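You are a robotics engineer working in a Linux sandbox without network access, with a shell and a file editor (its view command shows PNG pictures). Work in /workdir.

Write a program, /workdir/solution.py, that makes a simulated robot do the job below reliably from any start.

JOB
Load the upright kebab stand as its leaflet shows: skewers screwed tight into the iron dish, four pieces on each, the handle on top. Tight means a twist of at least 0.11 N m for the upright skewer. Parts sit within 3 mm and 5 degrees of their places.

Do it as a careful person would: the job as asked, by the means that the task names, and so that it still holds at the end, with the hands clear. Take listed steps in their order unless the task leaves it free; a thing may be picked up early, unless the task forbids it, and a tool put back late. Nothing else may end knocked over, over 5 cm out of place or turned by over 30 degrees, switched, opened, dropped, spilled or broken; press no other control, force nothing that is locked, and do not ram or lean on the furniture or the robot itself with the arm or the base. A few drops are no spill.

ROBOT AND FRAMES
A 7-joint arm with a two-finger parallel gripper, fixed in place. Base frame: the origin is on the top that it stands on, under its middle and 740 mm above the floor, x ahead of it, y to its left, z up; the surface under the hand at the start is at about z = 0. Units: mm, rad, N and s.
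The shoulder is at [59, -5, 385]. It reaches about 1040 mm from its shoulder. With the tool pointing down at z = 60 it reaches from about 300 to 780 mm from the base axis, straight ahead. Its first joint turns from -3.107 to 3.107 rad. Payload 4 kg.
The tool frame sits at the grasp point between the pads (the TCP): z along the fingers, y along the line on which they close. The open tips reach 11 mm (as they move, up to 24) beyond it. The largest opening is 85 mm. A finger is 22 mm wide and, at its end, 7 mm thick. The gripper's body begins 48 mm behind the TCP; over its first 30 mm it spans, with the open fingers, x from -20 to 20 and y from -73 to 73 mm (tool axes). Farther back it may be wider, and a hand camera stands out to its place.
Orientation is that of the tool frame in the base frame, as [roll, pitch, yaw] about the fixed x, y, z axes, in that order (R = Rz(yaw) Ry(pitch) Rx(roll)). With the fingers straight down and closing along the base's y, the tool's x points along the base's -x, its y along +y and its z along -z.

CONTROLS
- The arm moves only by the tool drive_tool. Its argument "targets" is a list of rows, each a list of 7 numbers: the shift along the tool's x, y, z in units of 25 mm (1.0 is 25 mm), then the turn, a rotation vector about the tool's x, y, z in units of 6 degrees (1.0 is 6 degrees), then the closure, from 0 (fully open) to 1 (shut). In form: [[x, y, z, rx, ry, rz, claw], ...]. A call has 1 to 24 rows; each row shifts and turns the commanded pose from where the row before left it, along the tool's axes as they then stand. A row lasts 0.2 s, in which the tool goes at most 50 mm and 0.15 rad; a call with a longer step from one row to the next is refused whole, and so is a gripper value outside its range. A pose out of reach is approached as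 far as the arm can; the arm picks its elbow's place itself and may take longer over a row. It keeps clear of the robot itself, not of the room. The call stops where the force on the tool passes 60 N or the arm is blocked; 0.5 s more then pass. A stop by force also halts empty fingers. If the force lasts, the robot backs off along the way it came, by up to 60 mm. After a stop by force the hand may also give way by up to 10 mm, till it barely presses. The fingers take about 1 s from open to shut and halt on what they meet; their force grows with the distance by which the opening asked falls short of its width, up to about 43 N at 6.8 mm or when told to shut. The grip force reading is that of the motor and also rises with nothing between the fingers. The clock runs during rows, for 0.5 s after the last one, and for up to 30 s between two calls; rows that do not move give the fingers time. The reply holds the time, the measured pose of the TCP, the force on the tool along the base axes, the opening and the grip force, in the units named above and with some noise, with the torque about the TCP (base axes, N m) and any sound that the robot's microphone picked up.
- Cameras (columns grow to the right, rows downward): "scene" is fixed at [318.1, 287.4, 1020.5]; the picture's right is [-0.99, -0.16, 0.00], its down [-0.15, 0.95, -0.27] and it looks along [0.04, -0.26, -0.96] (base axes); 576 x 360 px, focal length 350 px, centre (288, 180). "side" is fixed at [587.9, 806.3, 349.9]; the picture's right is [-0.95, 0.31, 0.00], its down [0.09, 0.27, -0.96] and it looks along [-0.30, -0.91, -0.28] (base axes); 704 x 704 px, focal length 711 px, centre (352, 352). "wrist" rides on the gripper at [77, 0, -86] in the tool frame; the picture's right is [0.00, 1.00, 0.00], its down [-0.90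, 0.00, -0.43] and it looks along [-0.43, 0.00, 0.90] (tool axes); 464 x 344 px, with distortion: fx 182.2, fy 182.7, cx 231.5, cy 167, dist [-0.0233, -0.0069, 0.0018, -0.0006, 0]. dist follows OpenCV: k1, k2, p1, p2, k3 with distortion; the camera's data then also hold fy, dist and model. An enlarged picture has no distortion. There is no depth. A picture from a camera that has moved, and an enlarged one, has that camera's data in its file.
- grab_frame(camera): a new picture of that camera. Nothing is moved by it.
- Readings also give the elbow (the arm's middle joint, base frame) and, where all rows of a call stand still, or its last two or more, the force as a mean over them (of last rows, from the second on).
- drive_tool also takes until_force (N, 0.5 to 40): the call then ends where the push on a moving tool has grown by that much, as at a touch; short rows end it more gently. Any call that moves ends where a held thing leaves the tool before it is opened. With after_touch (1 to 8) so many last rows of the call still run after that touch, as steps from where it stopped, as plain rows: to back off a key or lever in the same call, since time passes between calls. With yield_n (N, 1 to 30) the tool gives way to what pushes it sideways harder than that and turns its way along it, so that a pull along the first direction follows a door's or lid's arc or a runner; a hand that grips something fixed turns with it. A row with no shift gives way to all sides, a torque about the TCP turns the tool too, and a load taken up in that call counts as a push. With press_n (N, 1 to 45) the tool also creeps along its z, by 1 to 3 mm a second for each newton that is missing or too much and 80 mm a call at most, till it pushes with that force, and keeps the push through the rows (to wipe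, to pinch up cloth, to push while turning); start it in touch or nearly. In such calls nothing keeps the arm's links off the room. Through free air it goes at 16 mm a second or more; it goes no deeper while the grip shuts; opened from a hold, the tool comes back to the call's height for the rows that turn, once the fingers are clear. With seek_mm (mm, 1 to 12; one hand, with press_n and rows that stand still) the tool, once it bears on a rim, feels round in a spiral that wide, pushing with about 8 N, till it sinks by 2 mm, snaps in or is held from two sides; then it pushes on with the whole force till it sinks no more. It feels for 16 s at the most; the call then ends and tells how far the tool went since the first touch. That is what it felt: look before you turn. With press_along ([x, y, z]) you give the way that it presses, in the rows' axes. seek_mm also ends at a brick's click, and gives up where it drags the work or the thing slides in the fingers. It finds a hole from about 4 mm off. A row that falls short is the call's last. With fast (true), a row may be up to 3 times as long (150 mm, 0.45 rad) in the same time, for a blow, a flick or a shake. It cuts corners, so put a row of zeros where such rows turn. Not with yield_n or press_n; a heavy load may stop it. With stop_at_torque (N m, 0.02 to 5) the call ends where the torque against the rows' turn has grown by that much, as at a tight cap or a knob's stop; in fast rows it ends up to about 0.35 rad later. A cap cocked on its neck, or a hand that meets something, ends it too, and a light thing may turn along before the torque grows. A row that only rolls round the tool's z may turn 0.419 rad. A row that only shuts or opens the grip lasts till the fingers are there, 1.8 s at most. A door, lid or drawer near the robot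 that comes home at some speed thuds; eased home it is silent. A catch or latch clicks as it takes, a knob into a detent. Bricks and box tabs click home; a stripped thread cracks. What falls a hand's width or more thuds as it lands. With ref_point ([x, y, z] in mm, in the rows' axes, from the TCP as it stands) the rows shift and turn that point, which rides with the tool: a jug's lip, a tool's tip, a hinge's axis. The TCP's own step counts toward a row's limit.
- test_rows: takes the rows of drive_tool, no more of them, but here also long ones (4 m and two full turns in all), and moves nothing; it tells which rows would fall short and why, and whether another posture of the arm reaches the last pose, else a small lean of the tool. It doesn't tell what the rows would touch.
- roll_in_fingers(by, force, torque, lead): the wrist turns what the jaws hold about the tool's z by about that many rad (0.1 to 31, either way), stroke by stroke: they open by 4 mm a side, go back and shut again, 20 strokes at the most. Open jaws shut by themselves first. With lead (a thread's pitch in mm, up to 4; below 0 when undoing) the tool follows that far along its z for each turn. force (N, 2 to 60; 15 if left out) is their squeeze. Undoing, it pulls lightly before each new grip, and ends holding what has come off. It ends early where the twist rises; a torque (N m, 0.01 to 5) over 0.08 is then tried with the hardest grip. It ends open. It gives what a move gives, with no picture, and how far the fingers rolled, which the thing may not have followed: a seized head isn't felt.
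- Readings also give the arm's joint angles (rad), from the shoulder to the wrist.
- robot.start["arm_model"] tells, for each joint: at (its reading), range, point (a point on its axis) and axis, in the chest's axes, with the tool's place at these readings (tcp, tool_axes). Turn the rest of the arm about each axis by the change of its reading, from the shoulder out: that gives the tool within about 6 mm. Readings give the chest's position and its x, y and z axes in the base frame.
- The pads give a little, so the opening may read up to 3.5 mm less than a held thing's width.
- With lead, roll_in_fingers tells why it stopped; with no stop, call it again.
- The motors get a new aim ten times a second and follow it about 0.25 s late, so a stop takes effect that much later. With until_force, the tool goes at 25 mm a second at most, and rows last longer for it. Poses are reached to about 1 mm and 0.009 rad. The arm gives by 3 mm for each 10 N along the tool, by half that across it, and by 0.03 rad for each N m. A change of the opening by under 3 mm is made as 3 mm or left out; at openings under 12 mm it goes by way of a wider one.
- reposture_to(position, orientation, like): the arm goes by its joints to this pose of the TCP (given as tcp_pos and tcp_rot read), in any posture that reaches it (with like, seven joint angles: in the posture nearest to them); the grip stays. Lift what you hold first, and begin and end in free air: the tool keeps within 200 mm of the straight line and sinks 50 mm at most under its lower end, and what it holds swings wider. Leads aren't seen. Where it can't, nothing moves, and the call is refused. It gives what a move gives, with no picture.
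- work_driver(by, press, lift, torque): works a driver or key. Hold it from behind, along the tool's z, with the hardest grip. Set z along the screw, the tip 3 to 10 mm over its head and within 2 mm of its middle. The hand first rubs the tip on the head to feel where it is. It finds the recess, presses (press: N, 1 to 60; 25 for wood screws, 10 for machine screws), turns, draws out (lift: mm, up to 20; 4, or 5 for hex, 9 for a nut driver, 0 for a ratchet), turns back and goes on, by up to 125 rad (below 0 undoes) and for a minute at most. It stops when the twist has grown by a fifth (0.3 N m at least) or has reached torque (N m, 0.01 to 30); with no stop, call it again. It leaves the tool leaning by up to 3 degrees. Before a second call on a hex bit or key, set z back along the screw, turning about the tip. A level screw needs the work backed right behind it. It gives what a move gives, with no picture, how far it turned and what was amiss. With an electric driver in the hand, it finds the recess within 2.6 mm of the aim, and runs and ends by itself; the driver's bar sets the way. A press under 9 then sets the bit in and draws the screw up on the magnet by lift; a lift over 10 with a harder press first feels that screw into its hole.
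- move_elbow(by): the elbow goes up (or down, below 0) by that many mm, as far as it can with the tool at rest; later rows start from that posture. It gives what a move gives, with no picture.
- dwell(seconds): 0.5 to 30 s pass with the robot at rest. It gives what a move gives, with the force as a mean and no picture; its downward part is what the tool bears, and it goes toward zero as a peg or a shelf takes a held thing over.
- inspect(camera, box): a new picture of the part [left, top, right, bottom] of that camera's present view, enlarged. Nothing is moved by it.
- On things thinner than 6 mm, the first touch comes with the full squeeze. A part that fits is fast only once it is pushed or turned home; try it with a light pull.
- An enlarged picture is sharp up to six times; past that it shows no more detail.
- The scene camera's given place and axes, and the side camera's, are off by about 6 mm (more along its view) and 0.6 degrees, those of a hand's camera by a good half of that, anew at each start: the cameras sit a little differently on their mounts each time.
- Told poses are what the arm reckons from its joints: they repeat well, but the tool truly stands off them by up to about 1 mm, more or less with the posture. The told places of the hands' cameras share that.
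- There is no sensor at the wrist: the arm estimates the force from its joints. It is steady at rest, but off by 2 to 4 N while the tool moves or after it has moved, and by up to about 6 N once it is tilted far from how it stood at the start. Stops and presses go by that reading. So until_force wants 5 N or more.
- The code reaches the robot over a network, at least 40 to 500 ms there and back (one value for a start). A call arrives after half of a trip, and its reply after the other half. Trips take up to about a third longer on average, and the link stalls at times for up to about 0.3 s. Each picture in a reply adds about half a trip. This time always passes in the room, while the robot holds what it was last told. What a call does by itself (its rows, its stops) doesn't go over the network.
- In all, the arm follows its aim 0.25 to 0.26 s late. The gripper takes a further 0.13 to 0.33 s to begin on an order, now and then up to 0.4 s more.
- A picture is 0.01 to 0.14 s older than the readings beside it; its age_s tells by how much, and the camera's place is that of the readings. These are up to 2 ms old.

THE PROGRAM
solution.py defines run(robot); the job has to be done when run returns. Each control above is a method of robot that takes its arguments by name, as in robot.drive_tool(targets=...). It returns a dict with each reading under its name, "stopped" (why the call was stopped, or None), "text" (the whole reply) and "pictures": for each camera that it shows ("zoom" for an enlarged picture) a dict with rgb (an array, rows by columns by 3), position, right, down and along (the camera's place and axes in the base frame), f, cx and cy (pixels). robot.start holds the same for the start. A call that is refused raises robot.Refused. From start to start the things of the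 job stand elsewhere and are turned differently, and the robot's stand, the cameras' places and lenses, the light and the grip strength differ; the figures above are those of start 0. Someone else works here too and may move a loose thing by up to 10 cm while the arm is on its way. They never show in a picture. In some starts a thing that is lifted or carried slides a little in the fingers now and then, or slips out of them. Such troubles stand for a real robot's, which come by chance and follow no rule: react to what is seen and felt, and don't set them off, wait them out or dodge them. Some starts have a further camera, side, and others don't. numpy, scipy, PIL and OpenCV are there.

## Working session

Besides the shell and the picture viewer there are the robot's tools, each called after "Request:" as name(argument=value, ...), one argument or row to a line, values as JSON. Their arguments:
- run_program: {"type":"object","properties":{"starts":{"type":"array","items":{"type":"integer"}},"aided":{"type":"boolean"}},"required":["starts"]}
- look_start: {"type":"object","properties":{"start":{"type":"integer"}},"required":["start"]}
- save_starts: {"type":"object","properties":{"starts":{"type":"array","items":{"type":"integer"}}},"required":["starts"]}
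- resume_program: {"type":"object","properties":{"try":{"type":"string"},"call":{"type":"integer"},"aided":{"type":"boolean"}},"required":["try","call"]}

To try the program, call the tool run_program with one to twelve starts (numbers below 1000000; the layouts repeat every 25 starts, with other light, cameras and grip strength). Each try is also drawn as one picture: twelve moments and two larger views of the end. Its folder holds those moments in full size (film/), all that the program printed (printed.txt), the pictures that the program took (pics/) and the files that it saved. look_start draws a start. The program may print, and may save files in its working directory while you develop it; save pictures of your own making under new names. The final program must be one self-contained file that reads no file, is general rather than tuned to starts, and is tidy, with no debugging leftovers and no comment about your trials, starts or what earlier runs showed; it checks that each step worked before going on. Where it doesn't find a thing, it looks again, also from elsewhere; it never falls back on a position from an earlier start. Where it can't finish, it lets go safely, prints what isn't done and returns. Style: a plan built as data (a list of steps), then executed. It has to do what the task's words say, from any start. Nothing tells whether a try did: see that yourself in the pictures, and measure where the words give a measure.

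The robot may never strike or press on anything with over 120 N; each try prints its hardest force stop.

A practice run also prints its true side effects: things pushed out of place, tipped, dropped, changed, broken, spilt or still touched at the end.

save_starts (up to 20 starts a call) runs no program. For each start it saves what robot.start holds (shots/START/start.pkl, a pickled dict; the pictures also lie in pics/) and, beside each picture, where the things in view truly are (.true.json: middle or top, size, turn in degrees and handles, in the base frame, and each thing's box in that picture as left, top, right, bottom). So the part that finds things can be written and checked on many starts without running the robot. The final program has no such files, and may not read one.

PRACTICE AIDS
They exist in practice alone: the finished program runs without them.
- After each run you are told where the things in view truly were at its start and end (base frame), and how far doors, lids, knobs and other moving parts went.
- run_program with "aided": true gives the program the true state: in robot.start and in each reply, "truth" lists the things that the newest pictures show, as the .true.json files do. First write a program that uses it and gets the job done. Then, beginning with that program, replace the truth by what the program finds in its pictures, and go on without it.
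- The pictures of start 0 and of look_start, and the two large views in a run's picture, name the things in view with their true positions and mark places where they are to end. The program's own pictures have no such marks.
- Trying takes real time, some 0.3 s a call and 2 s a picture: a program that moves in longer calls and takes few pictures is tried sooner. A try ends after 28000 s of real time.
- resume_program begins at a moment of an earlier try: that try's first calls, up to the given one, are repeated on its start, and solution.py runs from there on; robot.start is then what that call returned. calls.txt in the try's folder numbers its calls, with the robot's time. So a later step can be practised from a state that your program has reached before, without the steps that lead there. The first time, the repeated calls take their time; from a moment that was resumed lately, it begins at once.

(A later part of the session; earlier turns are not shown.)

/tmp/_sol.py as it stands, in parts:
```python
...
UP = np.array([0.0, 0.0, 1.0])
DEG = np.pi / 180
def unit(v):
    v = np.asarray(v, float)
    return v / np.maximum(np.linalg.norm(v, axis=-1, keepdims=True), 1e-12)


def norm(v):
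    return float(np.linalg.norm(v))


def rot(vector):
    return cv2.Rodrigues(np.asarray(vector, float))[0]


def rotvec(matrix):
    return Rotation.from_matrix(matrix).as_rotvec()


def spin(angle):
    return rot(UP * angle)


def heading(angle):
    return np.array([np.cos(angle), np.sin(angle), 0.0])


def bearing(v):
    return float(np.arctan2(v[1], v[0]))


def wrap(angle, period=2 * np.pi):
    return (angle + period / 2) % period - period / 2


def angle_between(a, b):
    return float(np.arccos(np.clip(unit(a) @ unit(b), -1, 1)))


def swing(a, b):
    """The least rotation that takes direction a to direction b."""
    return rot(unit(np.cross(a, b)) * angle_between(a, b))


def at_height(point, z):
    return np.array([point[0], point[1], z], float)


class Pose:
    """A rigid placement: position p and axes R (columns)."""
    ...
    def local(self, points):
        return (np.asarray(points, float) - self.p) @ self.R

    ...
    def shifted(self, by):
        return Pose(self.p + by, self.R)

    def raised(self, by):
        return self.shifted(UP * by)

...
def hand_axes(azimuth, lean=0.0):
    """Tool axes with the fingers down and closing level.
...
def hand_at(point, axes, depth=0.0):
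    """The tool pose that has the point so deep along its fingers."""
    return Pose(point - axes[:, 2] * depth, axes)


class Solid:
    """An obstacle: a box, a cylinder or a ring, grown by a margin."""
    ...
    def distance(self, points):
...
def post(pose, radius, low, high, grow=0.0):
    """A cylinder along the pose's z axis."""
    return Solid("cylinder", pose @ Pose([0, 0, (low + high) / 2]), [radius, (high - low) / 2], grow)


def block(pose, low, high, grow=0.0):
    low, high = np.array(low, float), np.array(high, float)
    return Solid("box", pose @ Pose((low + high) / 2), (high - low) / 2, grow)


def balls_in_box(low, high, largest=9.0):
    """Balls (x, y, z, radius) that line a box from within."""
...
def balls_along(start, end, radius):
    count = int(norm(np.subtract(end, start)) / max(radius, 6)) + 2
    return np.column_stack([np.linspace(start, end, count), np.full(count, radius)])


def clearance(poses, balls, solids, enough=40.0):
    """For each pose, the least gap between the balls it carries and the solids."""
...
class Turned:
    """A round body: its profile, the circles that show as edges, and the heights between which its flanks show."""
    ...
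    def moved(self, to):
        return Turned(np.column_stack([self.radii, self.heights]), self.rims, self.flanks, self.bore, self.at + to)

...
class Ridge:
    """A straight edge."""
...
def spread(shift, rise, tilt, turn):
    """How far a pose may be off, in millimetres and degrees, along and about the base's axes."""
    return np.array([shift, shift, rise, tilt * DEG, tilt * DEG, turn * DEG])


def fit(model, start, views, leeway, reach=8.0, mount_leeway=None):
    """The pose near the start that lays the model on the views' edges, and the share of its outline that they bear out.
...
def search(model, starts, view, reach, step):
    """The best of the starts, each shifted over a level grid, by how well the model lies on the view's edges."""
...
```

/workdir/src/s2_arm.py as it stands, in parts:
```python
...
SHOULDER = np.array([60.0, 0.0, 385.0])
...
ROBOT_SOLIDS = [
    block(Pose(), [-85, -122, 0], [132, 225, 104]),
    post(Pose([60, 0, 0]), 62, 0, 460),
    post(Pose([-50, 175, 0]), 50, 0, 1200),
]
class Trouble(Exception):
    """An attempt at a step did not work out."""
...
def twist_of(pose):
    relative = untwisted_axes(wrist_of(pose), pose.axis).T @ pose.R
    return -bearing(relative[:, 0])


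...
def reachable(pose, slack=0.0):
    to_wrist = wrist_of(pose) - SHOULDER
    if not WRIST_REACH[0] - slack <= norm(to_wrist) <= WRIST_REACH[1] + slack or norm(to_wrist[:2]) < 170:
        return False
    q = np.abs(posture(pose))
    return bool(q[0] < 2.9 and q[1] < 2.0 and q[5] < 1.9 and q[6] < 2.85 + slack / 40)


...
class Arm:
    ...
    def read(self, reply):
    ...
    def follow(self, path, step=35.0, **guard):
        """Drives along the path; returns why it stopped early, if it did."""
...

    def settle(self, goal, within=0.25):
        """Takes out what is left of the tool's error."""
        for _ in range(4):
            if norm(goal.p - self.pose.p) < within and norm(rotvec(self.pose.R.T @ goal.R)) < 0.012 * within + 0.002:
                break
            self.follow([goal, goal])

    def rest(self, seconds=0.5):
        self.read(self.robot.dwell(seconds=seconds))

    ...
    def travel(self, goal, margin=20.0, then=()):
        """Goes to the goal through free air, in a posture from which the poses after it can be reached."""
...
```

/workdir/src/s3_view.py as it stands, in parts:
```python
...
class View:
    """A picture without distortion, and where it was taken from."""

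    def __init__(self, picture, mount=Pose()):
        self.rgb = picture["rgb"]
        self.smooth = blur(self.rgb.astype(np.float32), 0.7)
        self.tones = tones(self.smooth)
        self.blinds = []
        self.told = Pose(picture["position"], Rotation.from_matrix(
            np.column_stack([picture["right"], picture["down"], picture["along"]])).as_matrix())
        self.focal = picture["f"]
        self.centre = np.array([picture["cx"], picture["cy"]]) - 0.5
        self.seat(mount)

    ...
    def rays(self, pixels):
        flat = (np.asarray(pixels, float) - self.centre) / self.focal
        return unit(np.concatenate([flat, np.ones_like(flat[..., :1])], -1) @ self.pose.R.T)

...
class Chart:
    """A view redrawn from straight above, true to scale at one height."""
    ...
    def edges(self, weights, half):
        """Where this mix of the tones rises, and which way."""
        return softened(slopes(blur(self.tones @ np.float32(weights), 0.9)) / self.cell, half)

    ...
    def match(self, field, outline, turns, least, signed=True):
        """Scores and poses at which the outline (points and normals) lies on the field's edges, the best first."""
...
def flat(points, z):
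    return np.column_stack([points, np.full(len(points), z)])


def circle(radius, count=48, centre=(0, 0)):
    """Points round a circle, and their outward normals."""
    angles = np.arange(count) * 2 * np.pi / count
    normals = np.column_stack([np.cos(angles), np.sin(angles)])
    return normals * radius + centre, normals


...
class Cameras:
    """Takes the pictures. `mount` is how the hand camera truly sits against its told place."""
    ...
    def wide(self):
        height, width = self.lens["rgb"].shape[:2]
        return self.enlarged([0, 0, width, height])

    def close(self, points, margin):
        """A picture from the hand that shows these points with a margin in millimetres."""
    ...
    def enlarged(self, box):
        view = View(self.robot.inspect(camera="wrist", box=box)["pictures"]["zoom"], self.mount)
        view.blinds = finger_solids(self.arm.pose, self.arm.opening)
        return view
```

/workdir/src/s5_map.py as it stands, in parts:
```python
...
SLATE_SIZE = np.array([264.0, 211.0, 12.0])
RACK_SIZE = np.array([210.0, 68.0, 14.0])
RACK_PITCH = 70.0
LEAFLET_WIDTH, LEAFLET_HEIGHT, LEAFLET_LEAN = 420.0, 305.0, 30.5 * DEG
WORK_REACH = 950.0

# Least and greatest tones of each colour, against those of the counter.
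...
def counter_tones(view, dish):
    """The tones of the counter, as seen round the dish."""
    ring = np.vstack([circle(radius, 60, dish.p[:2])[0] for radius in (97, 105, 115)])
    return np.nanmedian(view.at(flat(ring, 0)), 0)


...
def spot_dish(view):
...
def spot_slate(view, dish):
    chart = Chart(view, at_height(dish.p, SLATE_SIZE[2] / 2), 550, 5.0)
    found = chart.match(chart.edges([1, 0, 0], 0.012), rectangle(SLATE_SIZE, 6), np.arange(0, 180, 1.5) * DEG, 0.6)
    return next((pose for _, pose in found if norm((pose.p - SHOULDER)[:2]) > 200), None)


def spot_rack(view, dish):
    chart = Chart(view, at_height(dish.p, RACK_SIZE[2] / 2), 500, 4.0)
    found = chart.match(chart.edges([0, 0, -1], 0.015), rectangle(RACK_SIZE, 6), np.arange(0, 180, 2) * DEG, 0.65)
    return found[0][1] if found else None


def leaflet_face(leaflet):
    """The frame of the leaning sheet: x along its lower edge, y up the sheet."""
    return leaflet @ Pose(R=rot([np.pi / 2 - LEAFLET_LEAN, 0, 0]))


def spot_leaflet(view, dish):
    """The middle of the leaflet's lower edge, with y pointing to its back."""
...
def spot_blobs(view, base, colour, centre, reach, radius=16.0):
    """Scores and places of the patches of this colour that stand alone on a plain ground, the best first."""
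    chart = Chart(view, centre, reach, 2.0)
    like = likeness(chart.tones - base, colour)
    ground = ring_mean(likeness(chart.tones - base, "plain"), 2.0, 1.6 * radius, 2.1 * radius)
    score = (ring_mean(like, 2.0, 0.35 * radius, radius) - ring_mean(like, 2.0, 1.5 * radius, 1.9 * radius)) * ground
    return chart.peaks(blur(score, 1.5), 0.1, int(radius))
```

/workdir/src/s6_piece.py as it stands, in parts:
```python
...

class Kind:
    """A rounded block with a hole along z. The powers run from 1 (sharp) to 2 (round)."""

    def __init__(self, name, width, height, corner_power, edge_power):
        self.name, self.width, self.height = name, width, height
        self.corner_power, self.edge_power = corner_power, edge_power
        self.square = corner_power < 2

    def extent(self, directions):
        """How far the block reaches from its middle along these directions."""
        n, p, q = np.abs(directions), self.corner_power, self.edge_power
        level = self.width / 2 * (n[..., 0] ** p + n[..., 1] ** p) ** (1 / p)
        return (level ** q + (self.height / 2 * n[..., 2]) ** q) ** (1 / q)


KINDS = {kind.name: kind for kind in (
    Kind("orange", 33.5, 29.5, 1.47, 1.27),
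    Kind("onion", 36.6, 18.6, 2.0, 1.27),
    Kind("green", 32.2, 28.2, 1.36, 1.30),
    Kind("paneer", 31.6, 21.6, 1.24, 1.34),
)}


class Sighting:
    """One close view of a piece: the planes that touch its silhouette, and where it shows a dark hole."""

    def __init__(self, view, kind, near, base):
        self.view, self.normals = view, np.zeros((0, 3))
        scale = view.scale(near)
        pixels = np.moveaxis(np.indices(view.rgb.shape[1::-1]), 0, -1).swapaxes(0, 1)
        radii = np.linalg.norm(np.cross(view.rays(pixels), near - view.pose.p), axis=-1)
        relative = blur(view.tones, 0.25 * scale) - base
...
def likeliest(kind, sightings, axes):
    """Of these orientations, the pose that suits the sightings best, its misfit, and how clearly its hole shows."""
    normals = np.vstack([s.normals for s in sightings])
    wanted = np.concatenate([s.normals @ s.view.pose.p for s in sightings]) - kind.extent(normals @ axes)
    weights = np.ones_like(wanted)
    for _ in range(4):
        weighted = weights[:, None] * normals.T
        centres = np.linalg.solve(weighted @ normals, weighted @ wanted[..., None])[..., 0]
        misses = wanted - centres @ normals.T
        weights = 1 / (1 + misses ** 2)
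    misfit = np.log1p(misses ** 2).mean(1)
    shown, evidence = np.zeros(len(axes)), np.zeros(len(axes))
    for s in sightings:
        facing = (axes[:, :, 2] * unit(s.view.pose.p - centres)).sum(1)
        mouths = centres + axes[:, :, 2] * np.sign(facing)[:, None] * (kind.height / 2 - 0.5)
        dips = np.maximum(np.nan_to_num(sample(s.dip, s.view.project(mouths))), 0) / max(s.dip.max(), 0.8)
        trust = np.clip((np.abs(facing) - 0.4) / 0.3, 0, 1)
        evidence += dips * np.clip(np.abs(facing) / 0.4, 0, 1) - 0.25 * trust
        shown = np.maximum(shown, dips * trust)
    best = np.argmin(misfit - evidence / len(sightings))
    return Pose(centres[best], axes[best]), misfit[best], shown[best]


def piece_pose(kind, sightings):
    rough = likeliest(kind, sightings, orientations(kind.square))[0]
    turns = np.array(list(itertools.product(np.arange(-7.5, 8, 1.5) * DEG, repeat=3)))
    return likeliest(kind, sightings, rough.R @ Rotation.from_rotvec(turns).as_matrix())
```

```bash
cd /workdir && python - <<'EOF'
import re
s=open('src/s6_piece.py').read()
old=s[s.index('class Kind:'):s.index('class Sighting:')]
new='''class Kind:
    """A rounded block with a hole along z.

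    Its lumps make it look larger than it is to the touch; the powers of its
    corners and edges run from 1 (sharp) to 2 (round).
    """

    def __init__(self, name, size, looks, powers):
        self.name, (self.width, self.height) = name, size
        self.looks, self.powers = looks, powers
        self.square = powers[0] < 2

    def extent(self, directions):
        """How far the block reaches from its middle along these directions."""
        n, (width, height), (p, q) = np.abs(directions), self.looks, self.powers
        level = width / 2 * (n[..., 0] ** p + n[..., 1] ** p) ** (1 / p)
        return (level ** q + (height / 2 * n[..., 2]) ** q) ** (1 / q)


KINDS = {kind.name: kind for kind in (
    Kind("orange", (32.0, 28.0), (33.5, 29.5), (1.47, 1.27)),
    Kind("onion", (36.0, 18.0), (36.6, 18.6), (2.0, 1.27)),
    Kind("green", (31.0, 27.0), (32.2, 28.2), (1.36, 1.30)),
    Kind("paneer", (30.0, 20.0), (31.6, 21.6), (1.24, 1.34)),
)}


'''
s=s.replace(old,new).replace("(kind.height / 2 - 0.5)","(kind.looks[1] / 2 - 0.5)")
open('src/s6_piece.py','w').write(s)

s=open('src/s3_view.py').read()
s=s.replace('''    def __init__(self, picture, mount=Pose()):
        self.rgb''','''    def __init__(self, picture, mount=Pose(), told=None):
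        self.rgb''')
s=s.replace('''        self.told = Pose(picture["position"], Rotation''','''        self.told = told or Pose(picture["position"], Rotation''')
s=s.replace('''        view = View(self.robot.inspect(camera="wrist", box=box)["pictures"]["zoom"], self.mount)
''','''        self.arm.rest()
        picture = self.robot.inspect(camera="wrist", box=box)["pictures"]["zoom"]
        view = View(picture, self.mount, self.arm.pose @ self.on_hand)
        view.raw, view.hand, view.w = picture, self.arm.pose, self.arm.opening  # dev
''')
open('src/s3_view.py','w').write(s)

s=open('src/s2_arm.py').read()
old=s[s.index('    def settle('):s.index('    def rest(')]
new='''    def settle(self, goal, point=(0, 0, 0), within=0.2):
        """Takes out what is left of the error, above all at this point in the tool's frame."""
        for _ in range(5):
            error = goal(point) - self.pose(point)
            if norm(rotvec(self.pose.R.T @ goal.R)) > 0.006:
                self.follow([goal, goal])
            elif norm(error) > within:
                self.follow([self.pose.shifted(error)] * 2)
            else:
                break

'''
s=s.replace(old,new)
open('src/s2_arm.py','w').write(s)

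s=open('src/s5_map.py').read()
s=s.replace('''WORK_REACH = 950.0
''','''LID_RADIUS = 126.0
WORK_REACH = 950.0
''')
s=s.replace('''def leaflet_face(leaflet):''','''def spot_lid(view, slate, dish):
    """The glass lid that lies beyond the slate."""
    chart = Chart(view, at_height(slate.p + unit(slate.p - dish.p) * 300, 8), 180, 2.0)
    found = chart.match(chart.edges([1, 0, 0], 0.02), circle(LID_RADIUS, 120), [0.0], 0.45, signed=False)
    return next((pose for _, pose in found if norm(pose.p - slate.p) > 230), None)


def leaflet_face(leaflet):''')
open('src/s5_map.py','w').write(s)
EOF
cat > src/s7_parts.py <<'EOF'


# --------------------------------------------------------------------------
# The parts, and what is known of where they are
# --------------------------------------------------------------------------

POSTS = [heading(k * 120 * DEG) * 47.0 for k in range(3)]
DISH_RADIUS, DISH_FLOOR, BOSS_TOP, STUD_TOP = 85.8, 7.2, 18.0, 27.4
NUT_WIDTH, NUT_HEIGHT, ROD_WIDTH, ROD_TOP, SKEWER_LENGTH = 27.5, 16.0, 7.0, 113.4, 132.0
KNOB_WIDTH, HANDLE_HEIGHT, EYE_HEIGHT = 26.0, 32.0, 7.8
PITCH = 1.0

DISH_RIM = Turned([(80, 0), (DISH_RADIUS, 17)], [(DISH_RADIUS, 17), (82, 17), (76, DISH_FLOOR)], bore=80.5)
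BOSS = Turned([(10.9, DISH_FLOOR), (10.9, 17.9)], [(10.9, 17.9)], [(DISH_FLOOR, 17.9)])
STUD = Turned([(2.1, 17.9), (2.1, STUD_TOP)], [(1.95, STUD_TOP)], [(17.9, STUD_TOP)])
SKEWER = [
    Turned([(13.7, 0), (13.7, 15.8)], [(13.05, 15.8)]),
    Turned([(3.5, 15.8), (3.5, ROD_TOP), (2, ROD_TOP + 0.01), (2, 130.2), (0, SKEWER_LENGTH)],
           [(3.24, ROD_TOP), (2, 130.2)], [(15.8, ROD_TOP), (ROD_TOP + 0.1, 130.2)]),
]
HANDLE = [
    Turned([(11, 0), (11, 9), (13, 12), (13, 27), (10, HANDLE_HEIGHT)]),
    *(Turned([(8.03, 0), (8.03, EYE_HEIGHT)], [(8.03, EYE_HEIGHT), (2.34, EYE_HEIGHT)], bore=2.1, at=at)
      for at in POSTS),
    *(Ridge(*Pose(R=spin(bearing(at)))([[16, y, 6.5], [37, y, 6.5]])) for at in POSTS for y in (-3.43, 3.43)),
]
SLATE_EDGES = [Ridge([*a, 10.7], [*b, 10.7]) for x, y in itertools.product((-133, 133), (-106.4, 106.4))
               for a, b in (([0, y], [0.94 * x, y]), ([x, 0], [x, 0.92 * y]))]


class Part:
    """A skewer, a piece or the handle. It is fitted along its z axis; `doubt` is how far its pose may be off."""

    def __init__(self, name, pose, doubt=0.0):
        self.name, self.pose, self.doubt = name, pose, doubt
        self.kind = KINDS.get(name)
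        self.underside = self.kind.height / 2 if self.kind else 0.0

    @property
    def middle(self):
        return self.pose([0, 0, {"skewer": SKEWER_LENGTH / 2, "handle": HANDLE_HEIGHT / 2}.get(self.name, 0)])

    def solids(self, frame=Pose()):
        pose, grow = frame @ self.pose, self.doubt
        if self.name == "skewer":
            return [post(pose, NUT_WIDTH / 2, 0, NUT_HEIGHT, grow), post(pose, ROD_WIDTH / 2, 0, SKEWER_LENGTH, grow)]
        if self.name == "handle":
            return [post(pose, KNOB_WIDTH / 2, 0, HANDLE_HEIGHT, grow), post(pose, 55, 0, EYE_HEIGHT, grow)]
        half = np.array([self.kind.width, self.kind.width, self.kind.height]) / 2
        if self.kind.square and self.doubt < 2:
            return [block(pose, 2 - half, half - 2, grow + 2)]
        return [post(pose, half[0], -half[2], half[2], grow)]

    def balls(self, pose):
        """The part at this pose, as balls."""
        if self.name == "skewer":
            balls = np.vstack([balls_in_box([-14, -14, 0], [14, 14, NUT_HEIGHT]), balls_along(UP * 20, UP * 128, 4)])
        elif self.name == "handle":
            balls = np.vstack([balls_along(UP * 8, at + UP * 8, 8) for at in POSTS])
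        else:
            half = np.array([self.kind.width, self.kind.width, self.kind.height]) / 2
            balls = balls_in_box(-half, half)
        return np.column_stack([pose(balls[:, :3]), balls[:, 3]])


class World:
    """The map of the counter. Fitted parts have their poses in the dish's frame."""

    def __init__(self):
        self.dish = self.leaflet = self.rack = self.slate = self.lid = None
        self.loose = []
        self.stacks = [[] for _ in POSTS]
        self.handle = None

    def fitted(self):
        return [part for stack in self.stacks for part in stack] + ([self.handle] if self.handle else [])

    def solids(self, but=None):
        """The obstacles. Until the leaflet is found, nothing below its height counts as clear."""
        solids = ROBOT_SOLIDS + [block(Pose(), [-2000, -2000, -100], [2000, 2000, 0 if self.leaflet else 280])]
        if not self.leaflet:
            return solids
        half = LEAFLET_WIDTH / 2
        solids += [
            block(leaflet_face(self.leaflet), [-half, 0, -150], [half, LEAFLET_HEIGHT, 0], 12),
            block(self.leaflet, [-2000, 185, 0], [2000, 400, 2000], 15),
            post(self.dish, DISH_RADIUS, 0, DISH_FLOOR),
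            Solid("ring", self.dish.raised(8.5), [DISH_RADIUS - 4, 4, 8.5]),
            block(self.rack, -RACK_SIZE * [0.5, 0.5, 0], RACK_SIZE * [0.5, 0.5, 1]),
            block(self.slate, -SLATE_SIZE * [0.5, 0.5, 0], SLATE_SIZE * [0.5, 0.5, 1]),
        ]
        for at, stack in zip(POSTS, self.stacks):
            solids.append(post(self.dish @ Pose(at), 11, 0, BOSS_TOP if stack else STUD_TOP))
        if self.lid:
            solids += [post(self.lid, radius, 0, top) for radius, top in ((LID_RADIUS, 15), (95, 32), (25, 65))]
        solids += [solid for part in self.fitted() if part is not but for solid in part.solids(self.dish)]
        return solids + [solid for part in self.loose if part is not but for solid in part.solids()]

    def floor(self, point):
        """The height of what a thing at this point stands on."""
        for pose, size in ((self.slate, SLATE_SIZE), (self.rack, RACK_SIZE)):
            if (np.abs(pose.local(point)[:2]) < size[:2] / 2).all():
                return size[2]
        return DISH_FLOOR if norm((point - self.dish.p)[:2]) < DISH_RADIUS else 0.0

    def stand_model(self):
        """The dish with all that is fitted to its studs."""
        model = [DISH_RIM]
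        for at, stack in zip(POSTS, self.stacks):
            if not stack:
                model += [BOSS.moved(at), STUD.moved(at)]
            for part in stack:
                if part.kind:
                    radius = part.kind.width * 0.6
                    model.append(Turned([(radius, -part.underside), (radius, part.underside)], at=part.pose.p))
                else:
                    model += [body.moved(part.pose.p) for body in SKEWER]
        return model

    def seat(self, name, post_number):
        """Where the next piece on this skewer belongs, in the dish's frame: on the stack, a face to the middle."""
        height = BOSS_TOP + NUT_HEIGHT + sum(part.kind.height for part in self.stacks[post_number][1:])
        at = POSTS[post_number]
        return Pose(at + UP * (height + KINDS[name].height / 2), spin(bearing(at)))

    def free_spots(self, near):
        """Places on the slate with room for the fingers round them, the nearest first."""
        grid = np.array(list(itertools.product(range(-100, 101, 25), range(-75, 76, 25))), float)
        spots = self.slate(flat(grid, SLATE_SIZE[2]))
        room = np.array([min([norm((part.pose.p - spot)[:2]) for part in self.loose] + [85.0]) for spot in spots])
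        awkward = np.maximum(np.abs(np.linalg.norm((spots - SHOULDER)[:, :2], axis=1) - 470) - 110, 0)
        return spots[np.argsort(0.1 * np.linalg.norm(spots - near, axis=1) + 0.3 * awkward - room)]
EOF
cat > src/s8_eyes.py <<'EOF'


# --------------------------------------------------------------------------
# Finding and measuring things
# --------------------------------------------------------------------------


def first(found):
    return next((thing for thing in found if thing is not None), None)


class Eyes:
    """Moves the hand camera about and keeps the map up to date."""

    def __init__(self, robot, arm, world):
        self.arm, self.world = arm, world
        self.cameras = Cameras(robot, arm)
        self.overviews = []
        self.scene_mount, self.scene_tones, self.hand_tones = Pose(), None, None
        self.mirages = []

    def look(self, point, depth, twist):
        """Takes the hand to where its camera sees the point; the twist counts from the way out from the base."""
        out, solids, balls = bearing(point - SHOULDER), self.world.solids(), self.arm.balls()
        others = [solid for solid in solids if solid.distance(point) > 6]
        options = itertools.product((0, 25, 50, 90, 130), range(-50, 51, 10), (0, -20, 20, -45, 45))
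        failures = 0
        for extra, lean, turn in sorted(options, key=lambda o: o[0] + 1.5 * abs(o[1]) + abs(o[2])):
            axes = rot(heading(out + np.pi / 2) * lean * DEG) @ hand_axes(out + twist + turn * DEG)
            pose = hand_at(point, axes, depth + extra)
            if not reachable(pose) or clearance([pose], balls, solids)[0] < 12:
                continue
            eye = pose(self.cameras.on_hand.p)
            sight = np.linspace(point + unit(eye - point) * 25, eye, 16)
            if min(solid.distance(sight).min() for solid in others) < 13:
                continue
            try:
                return self.arm.travel(pose)
            except Unreachable:
                failures += 1
                if failures == 4:
                    break
        raise Unreachable("no place to look from")

    def looks(self, point, depth, twists):
        """Goes round these looks from the nearer end, leaving out those that cannot be had."""
        now = twist_of(self.arm.pose)
        near = [abs(twist_of(hand_at(point, hand_axes(bearing(point - SHOULDER) + t * DEG), depth)) - now)
                for t in (twists[0], twists[-1])]
        for twist in twists if near[0] <= near[1] else twists[::-1]:
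            try:
                self.look(point, depth, twist * DEG)
            except Unreachable:
                continue
            yield twist

    # The layout

    def survey(self):
        """Looks from high up, here and there, until the dish, the leaflet, the rack and the slate are found."""
        middle = bearing(self.arm.pose.p - SHOULDER)
        views = [self.cameras.scene()]
        dish = spot_dish(views[0])
        if dish:
            middle = bearing(dish.p - SHOULDER)
        found = dict(leaflet=None, rack=None, slate=None)
        done = 0
        for count, (turn, radius) in enumerate([(0, 400), (50, 400), (-50, 400), (-25, 560), (25, 560),
                                                (95, 400), (-95, 400), (140, 400), (-140, 400)], 1):
            way = middle + turn * DEG
            try:
                self.arm.travel(Pose(at_height(SHOULDER, 380) + heading(way) * radius, hand_axes(way, -15 * DEG)))
            except Unreachable:
                continue
            views += [self.cameras.wide(), self.cameras.scene()]
            dish = dish or first(spot_dish(view) for view in views[-2:])
            if dish:
                for name, spot in (("leaflet", spot_leaflet), ("rack", spot_rack), ("slate", spot_slate)):
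                    found[name] = found[name] or first(spot(view, dish) for view in views[done:])
                done = len(views)
            if count >= 3 and all(found.values()):
                break
        else:
            raise Trouble("the dish, the leaflet, the rack or the slate is not in sight")
        self.overviews = views
        self.world.dish = dish
        vars(self.world).update(found)
        self.expect_skewers(15.0)

    def expect_skewers(self, doubt):
        places = self.world.rack([[k * RACK_PITCH, 0, RACK_SIZE[2]] for k in (-1, 0, 1)])
        self.world.loose = [Part("skewer", Pose(place), doubt) for place in places]

    def calibrate(self):
        """Finds how the hand camera truly sits, from views of the empty dish all round."""
        world, views = self.world, []
        for depth, twists in ((240, (-45, 135)), (110, (-135, -45, 45, 135))):
            for _ in self.looks(world.dish.p + UP * 15, depth, twists):
                if not views:
                    world.dish = spot_dish(self.cameras.wide()) or world.dish
                views.append(self.cameras.close(world.dish.p + UP * 15, 104))
        if len(views) < 4:
            raise Trouble("too few views of the dish")
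        model = world.stand_model()
        turned = [Pose(world.dish.p, spin(turn * DEG)) for turn in range(0, 120, 3)]
        starts = [search(model, turned, view, 16, 2.0) for view in views[-3:]]
        best = (0.0, None, None)
        for start in starts:
            for view in views:
                view.seat(Pose())
            pose, support = fit(model, start, views, spread(10, 1, 0.1, 5), 14, spread(4, 4, 0.5, 0.5))
            pose, support = fit(model, pose, views, spread(3, 1, 0.05, 2), 4, spread(2, 2, 0.3, 0.3))
            best = max(best, (support, pose, views[0].mount), key=lambda result: result[0])
            if support > 0.7:
                break
        note("calibrate", views, best[0], best[1].p, best[1].yaw / DEG, best[2].p, rotvec(best[2].R) / DEG)  # dev
        if best[0] < 0.55:
            raise Trouble("the dish does not fit its pictures")
        world.dish, self.cameras.mount = Pose(best[1].p, spin(best[1].yaw)), best[2]
        self.hand_tones = np.nanmedian([counter_tones(view, world.dish) for view in views[:2]], 0)

    def chart(self):
        """Maps the rack, the slate, the lid and the pieces with the calibrated camera."""
        world = self.world
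        for view in self.overviews:
            seen = None if view.blinds else spot_dish(view)
            if seen and norm(seen.p - world.dish.p) < 50:
                self.scene_tones = counter_tones(view, seen)
                self.scene_mount = Pose(at_height(world.dish.p - seen.p, 0) @ view.told.R)
                break
        for view in self.overviews:
            view.seat(self.cameras.mount if view.blinds else self.scene_mount)
        views = sorted(self.overviews, key=lambda view: not view.blinds)
        world.leaflet = first(spot_leaflet(view, world.dish) for view in views) or world.leaflet
        world.rack = first(spot_rack(view, world.dish) for view in views) or world.rack
        world.slate = first(spot_slate(view, world.dish) for view in views) or world.slate
        self.expect_skewers(8.0)
        views = [self.cameras.wide() for _ in self.looks(world.slate.p, 300, (-90, 0, 90))]
        fits = [fit(SLATE_EDGES, search(SLATE_EDGES, [world.slate], view, 16, 2.0), views, spread(5, 0.1, 0.1, 2))
                for view in views]
        pose, support = max(fits, key=lambda result: result[1], default=(None, 0.0))
        if support > 0.3:
            world.slate = Pose(at_height(pose.p, 0), spin(pose.yaw))
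        world.lid = first(spot_lid(view, world.slate, world.dish) for view in views + self.overviews)
        for view in views:
            self.notice(view, world.slate.p, 330)
        note("chart", views, support, world.lid and world.slate.local(world.lid.p), len(world.loose) - 3)  # dev

    def notice(self, view, centre, reach, names=KINDS, least=0.45):
        """Enters the pieces that a wide view shows into the map."""
        world = self.world
        base, doubt = (self.hand_tones, 4.0) if view.blinds else (self.scene_tones, 9.0)
        fitted = [(part.name, world.dish(part.pose.p)) for part in world.fitted()]
        for name in names:
            for _, point in spot_blobs(view, base, name, at_height(centre, 22), reach) if base is not None else ():
                if _ < least:
                    break
                ray = unit(point - view.pose.p)
                level = world.floor(point) + 0.75 * KINDS[name].height
                point = at_height(point + ray * (level - point[2]) / ray[2], level - 0.25 * KINDS[name].height)
                behind = world.leaflet.local(point)
                if (any(norm(np.cross(place - point, ray)) < 22 for other, place in fitted if other == name)
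                        or any(other == name and norm(place - point) < 15 for other, place in self.mirages)
                        or behind[1] > 0 and abs(behind[0]) < LEAFLET_WIDTH / 2):
                    continue
                known = first(part for part in world.loose if part.name == name and norm(part.pose.p - point) < 28)
                if known is None:
                    world.loose.append(Part(name, Pose(point), doubt))
                elif known.doubt >= doubt or norm(known.pose.p - point) > 2.5 * doubt:
                    known.pose, known.doubt = Pose(point), doubt

    def hunt(self, name):
        """Looks over the counter for a piece of this kind, ever more widely."""
        world = self.world
        for least, centre, twists in ((0.4, world.slate.p, (-90, 0)), (0.3, world.dish.p, (-120, 0, 120)),
                                      (0.2, world.slate.p, (45, 135)), (0.15, world.dish.p, (-60, 60))):
            for _ in self.looks(centre, 300, twists):
                self.notice(self.cameras.wide(), centre, 450, [name], least)
                scene = self.cameras.scene()
                scene.seat(self.scene_mount)
                self.notice(scene, world.dish.p, 550, [name], max(least, 0.4))
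                if any(part.name == name for part in world.loose):
                    return
        raise Trouble(f"no {name} piece is in sight")

    # The parts

    def piece(self, name):
        """Finds a loose piece of this kind and measures it."""
        world = self.world
        for _ in range(8):
            if not any(part.name == name for part in world.loose):
                self.hunt(name)
            part = min((part for part in world.loose if part.name == name), key=self.awkwardness)
            if self.measure_piece(part):
                return part
        raise Trouble(f"no {name} piece could be measured")

    def awkwardness(self, part):
        """Low for a part that is well known and stands free."""
        gap = min([norm(other.pose.p - part.pose.p) for other in self.world.loose if other is not part] + [70])
        return 3 * part.doubt - gap + 0.05 * norm(part.pose.p - self.world.slate.p)

    def measure_piece(self, part):
        world, sightings = self.world, []
        for _ in self.looks(part.pose.p, 65, (-120, 0, 120)):
            if not sightings:
                part.doubt = max(part.doubt, 4.0)
                self.notice(self.cameras.wide(), part.pose.p, 170)
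            sightings.append(Sighting(self.cameras.close(part.pose.p, 36), part.kind, part.pose.p, self.hand_tones))
            if sightings[-1].area < 450:
                break
        seen = [sighting for sighting in sightings if sighting.area >= 450]
        pose, misfit, shown = piece_pose(part.kind, seen) if len(seen) >= 2 else (None, np.inf, 0.0)
        note("piece", [s.view for s in sightings], part.name, [round(s.area) for s in sightings], misfit, shown,  # dev
             pose and pose.p, pose and pose.tilt / DEG)  # dev
        if misfit > 0.8 or len(seen) < len(sightings):
            world.loose.remove(part)
            if len(sightings) == 1:
                self.mirages.append((part.name, part.pose.p))
            return False
        if pose.axis @ (UP + 0.3 * unit(pose.p - world.slate.p)) < 0:
            pose = pose @ Pose(R=rot([np.pi, 0, 0]))
        if pose.tilt < 9.5 * DEG:
            pose = Pose(pose.p, swing(pose.axis, UP) @ pose.R)
        part.pose, part.doubt = pose, 0.0
        world.loose = [other for other in world.loose
                       if other is part or other.name != part.name or norm(other.pose.p - pose.p) > 30]
        return True

    def skewer(self):
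        """Measures the loose skewer that is easiest to get at."""
        world = self.world
        for part in sorted((part for part in world.loose if part.name == "skewer"),
                           key=lambda part: abs(norm((part.pose.p - SHOULDER)[:2]) - 450)):
            views, pose = [], part.pose
            for _ in self.looks(part.middle, 110, (-60, 0, 60)):
                views.append(self.cameras.close(pose([[0, 0, 5], [0, 0, 125]]), 22))
                if len(views) == 1:
                    pose = search(SKEWER, [pose], views[0], 22, 1.0)
            if len(views) < 2:
                continue
            pose, support = fit(SKEWER, pose, views, spread(3, 1, 0.3, 0.01), 6)
            note("skewer", views, support, pose.p, pose.p - part.pose.p, pose.tilt / DEG)  # dev
            if support > 0.45:
                part.pose, part.doubt = pose, 0.0
                return part
        raise Trouble("no skewer could be measured")

    def handle(self):
        """Finds the handle by its wooden knob and measures it."""
        world = self.world
        tried = []
        known = [(1.0, part.middle) for part in world.loose if part.name == "handle"]
        world.loose = [part for part in world.loose if part.name != "handle"]
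        for found in itertools.chain([known], self.knobs()):
            for _, point in found:
                if any(norm(point - place) < 25 for place in tried):
                    continue
                tried.append(point)
                point = at_height(point, world.floor(point))
                views = [self.cameras.close(point, 80) for _ in self.looks(point + UP * 16, 80, (-60, 0, 60))]
                if len(views) < 2:
                    continue
                turned = [Pose(point, spin(turn * DEG)) for turn in range(0, 120, 3)]
                pose, support = max((fit(HANDLE, search(HANDLE, turned, view, 26, 2.0), views, spread(3, 1, 0.3, 3))
                                     for view in views), key=lambda result: result[1])
                note("handle", views, support, pose.p, pose.p - point, pose.tilt / DEG)  # dev
                if support > 0.4:
                    world.loose.append(Part("handle", pose))
                    return world.loose[-1]
        raise Trouble("the handle is not in sight")

    def knobs(self):
        """From one place after another, the brown patches that may be the handle's knob."""
        world = self.world
        beyond = world.rack.p + unit(world.rack.p - world.dish.p) * 80
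        for centre, twists in ((beyond, (0, 90)), (world.dish.p, (-90, 90)), (world.slate.p, (-90, 90))):
            for _ in self.looks(centre, 280, twists):
                scene = self.cameras.scene()
                scene.seat(self.scene_mount)
                found = spot_blobs(self.cameras.wide(), self.hand_tones, "knob", at_height(centre, 25), 400, 13.0)
                if self.scene_tones is not None:
                    found += spot_blobs(scene, self.scene_tones, "knob", at_height(centre, 25), 400, 13.0)
                found = [(score - norm(point - beyond) / 1500, point) for score, point in found
                         if score > 0.3 and norm(point - world.dish.p) > 110 and world.leaflet.local(point)[1] < 185]
                yield sorted(found, key=lambda blob: -blob[0])[:2]

    def stand(self, view=None):
        """Measures the dish with what is on it, from where the hand is."""
        world = self.world
        model = world.stand_model()
        view = view or self.stand_view()
        pose, support = fit(model, world.dish, [view], spread(2, 0.7, 0.05, 2), 6)
        if support < 0.5:
            turned = [Pose(world.dish.p, spin(world.dish.yaw + turn * DEG)) for turn in range(-12, 13, 2)]
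            pose, support = max((pose, support), fit(model, search(model, turned, view, 16, 1.5), [view],
                                                     spread(2, 0.7, 0.05, 2), 6), key=lambda result: result[1])
        note("stand", [view], support, pose.p - world.dish.p, wrap(pose.yaw - world.dish.yaw) / DEG)  # dev
        if support < 0.35:
            raise Trouble("the stand is not where it was")
        world.dish = Pose(pose.p, spin(pose.yaw))

    def stand_view(self):
        rim = flat(circle(DISH_RADIUS, 12)[0], 15)
        tips = [at + UP * (BOSS_TOP + SKEWER_LENGTH) for at, stack in zip(POSTS, self.world.stacks) if stack]
        return self.cameras.close(self.world.dish(np.vstack([rim, *tips])), 12)

    def height_on(self, name, post_number):
        """How high the piece of this kind sits on its skewer, or None if it does not show there."""
        seat = self.world.dish @ self.world.seat(name, post_number)
        view = self.cameras.close(seat.p, 50)
        sighting = Sighting(view, KINDS[name], seat.p, self.hand_tones)
        if sighting.area < 400:
            note("height", [view], name, None)  # dev
            return None
        moments = cv2.moments(sighting.hull)
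        ray = view.rays(np.array([moments["m10"], moments["m01"]]) / moments["m00"])
        height = view.pose.p[2] + ray[2] * ((seat.p - view.pose.p)[:2] @ ray[:2]) / (ray[:2] @ ray[:2])
        note("height", [view], name, height - seat.p[2], sighting.area, angle_between(-ray, UP) / DEG)  # dev
        return height
EOF
```

```text
(no output)
```

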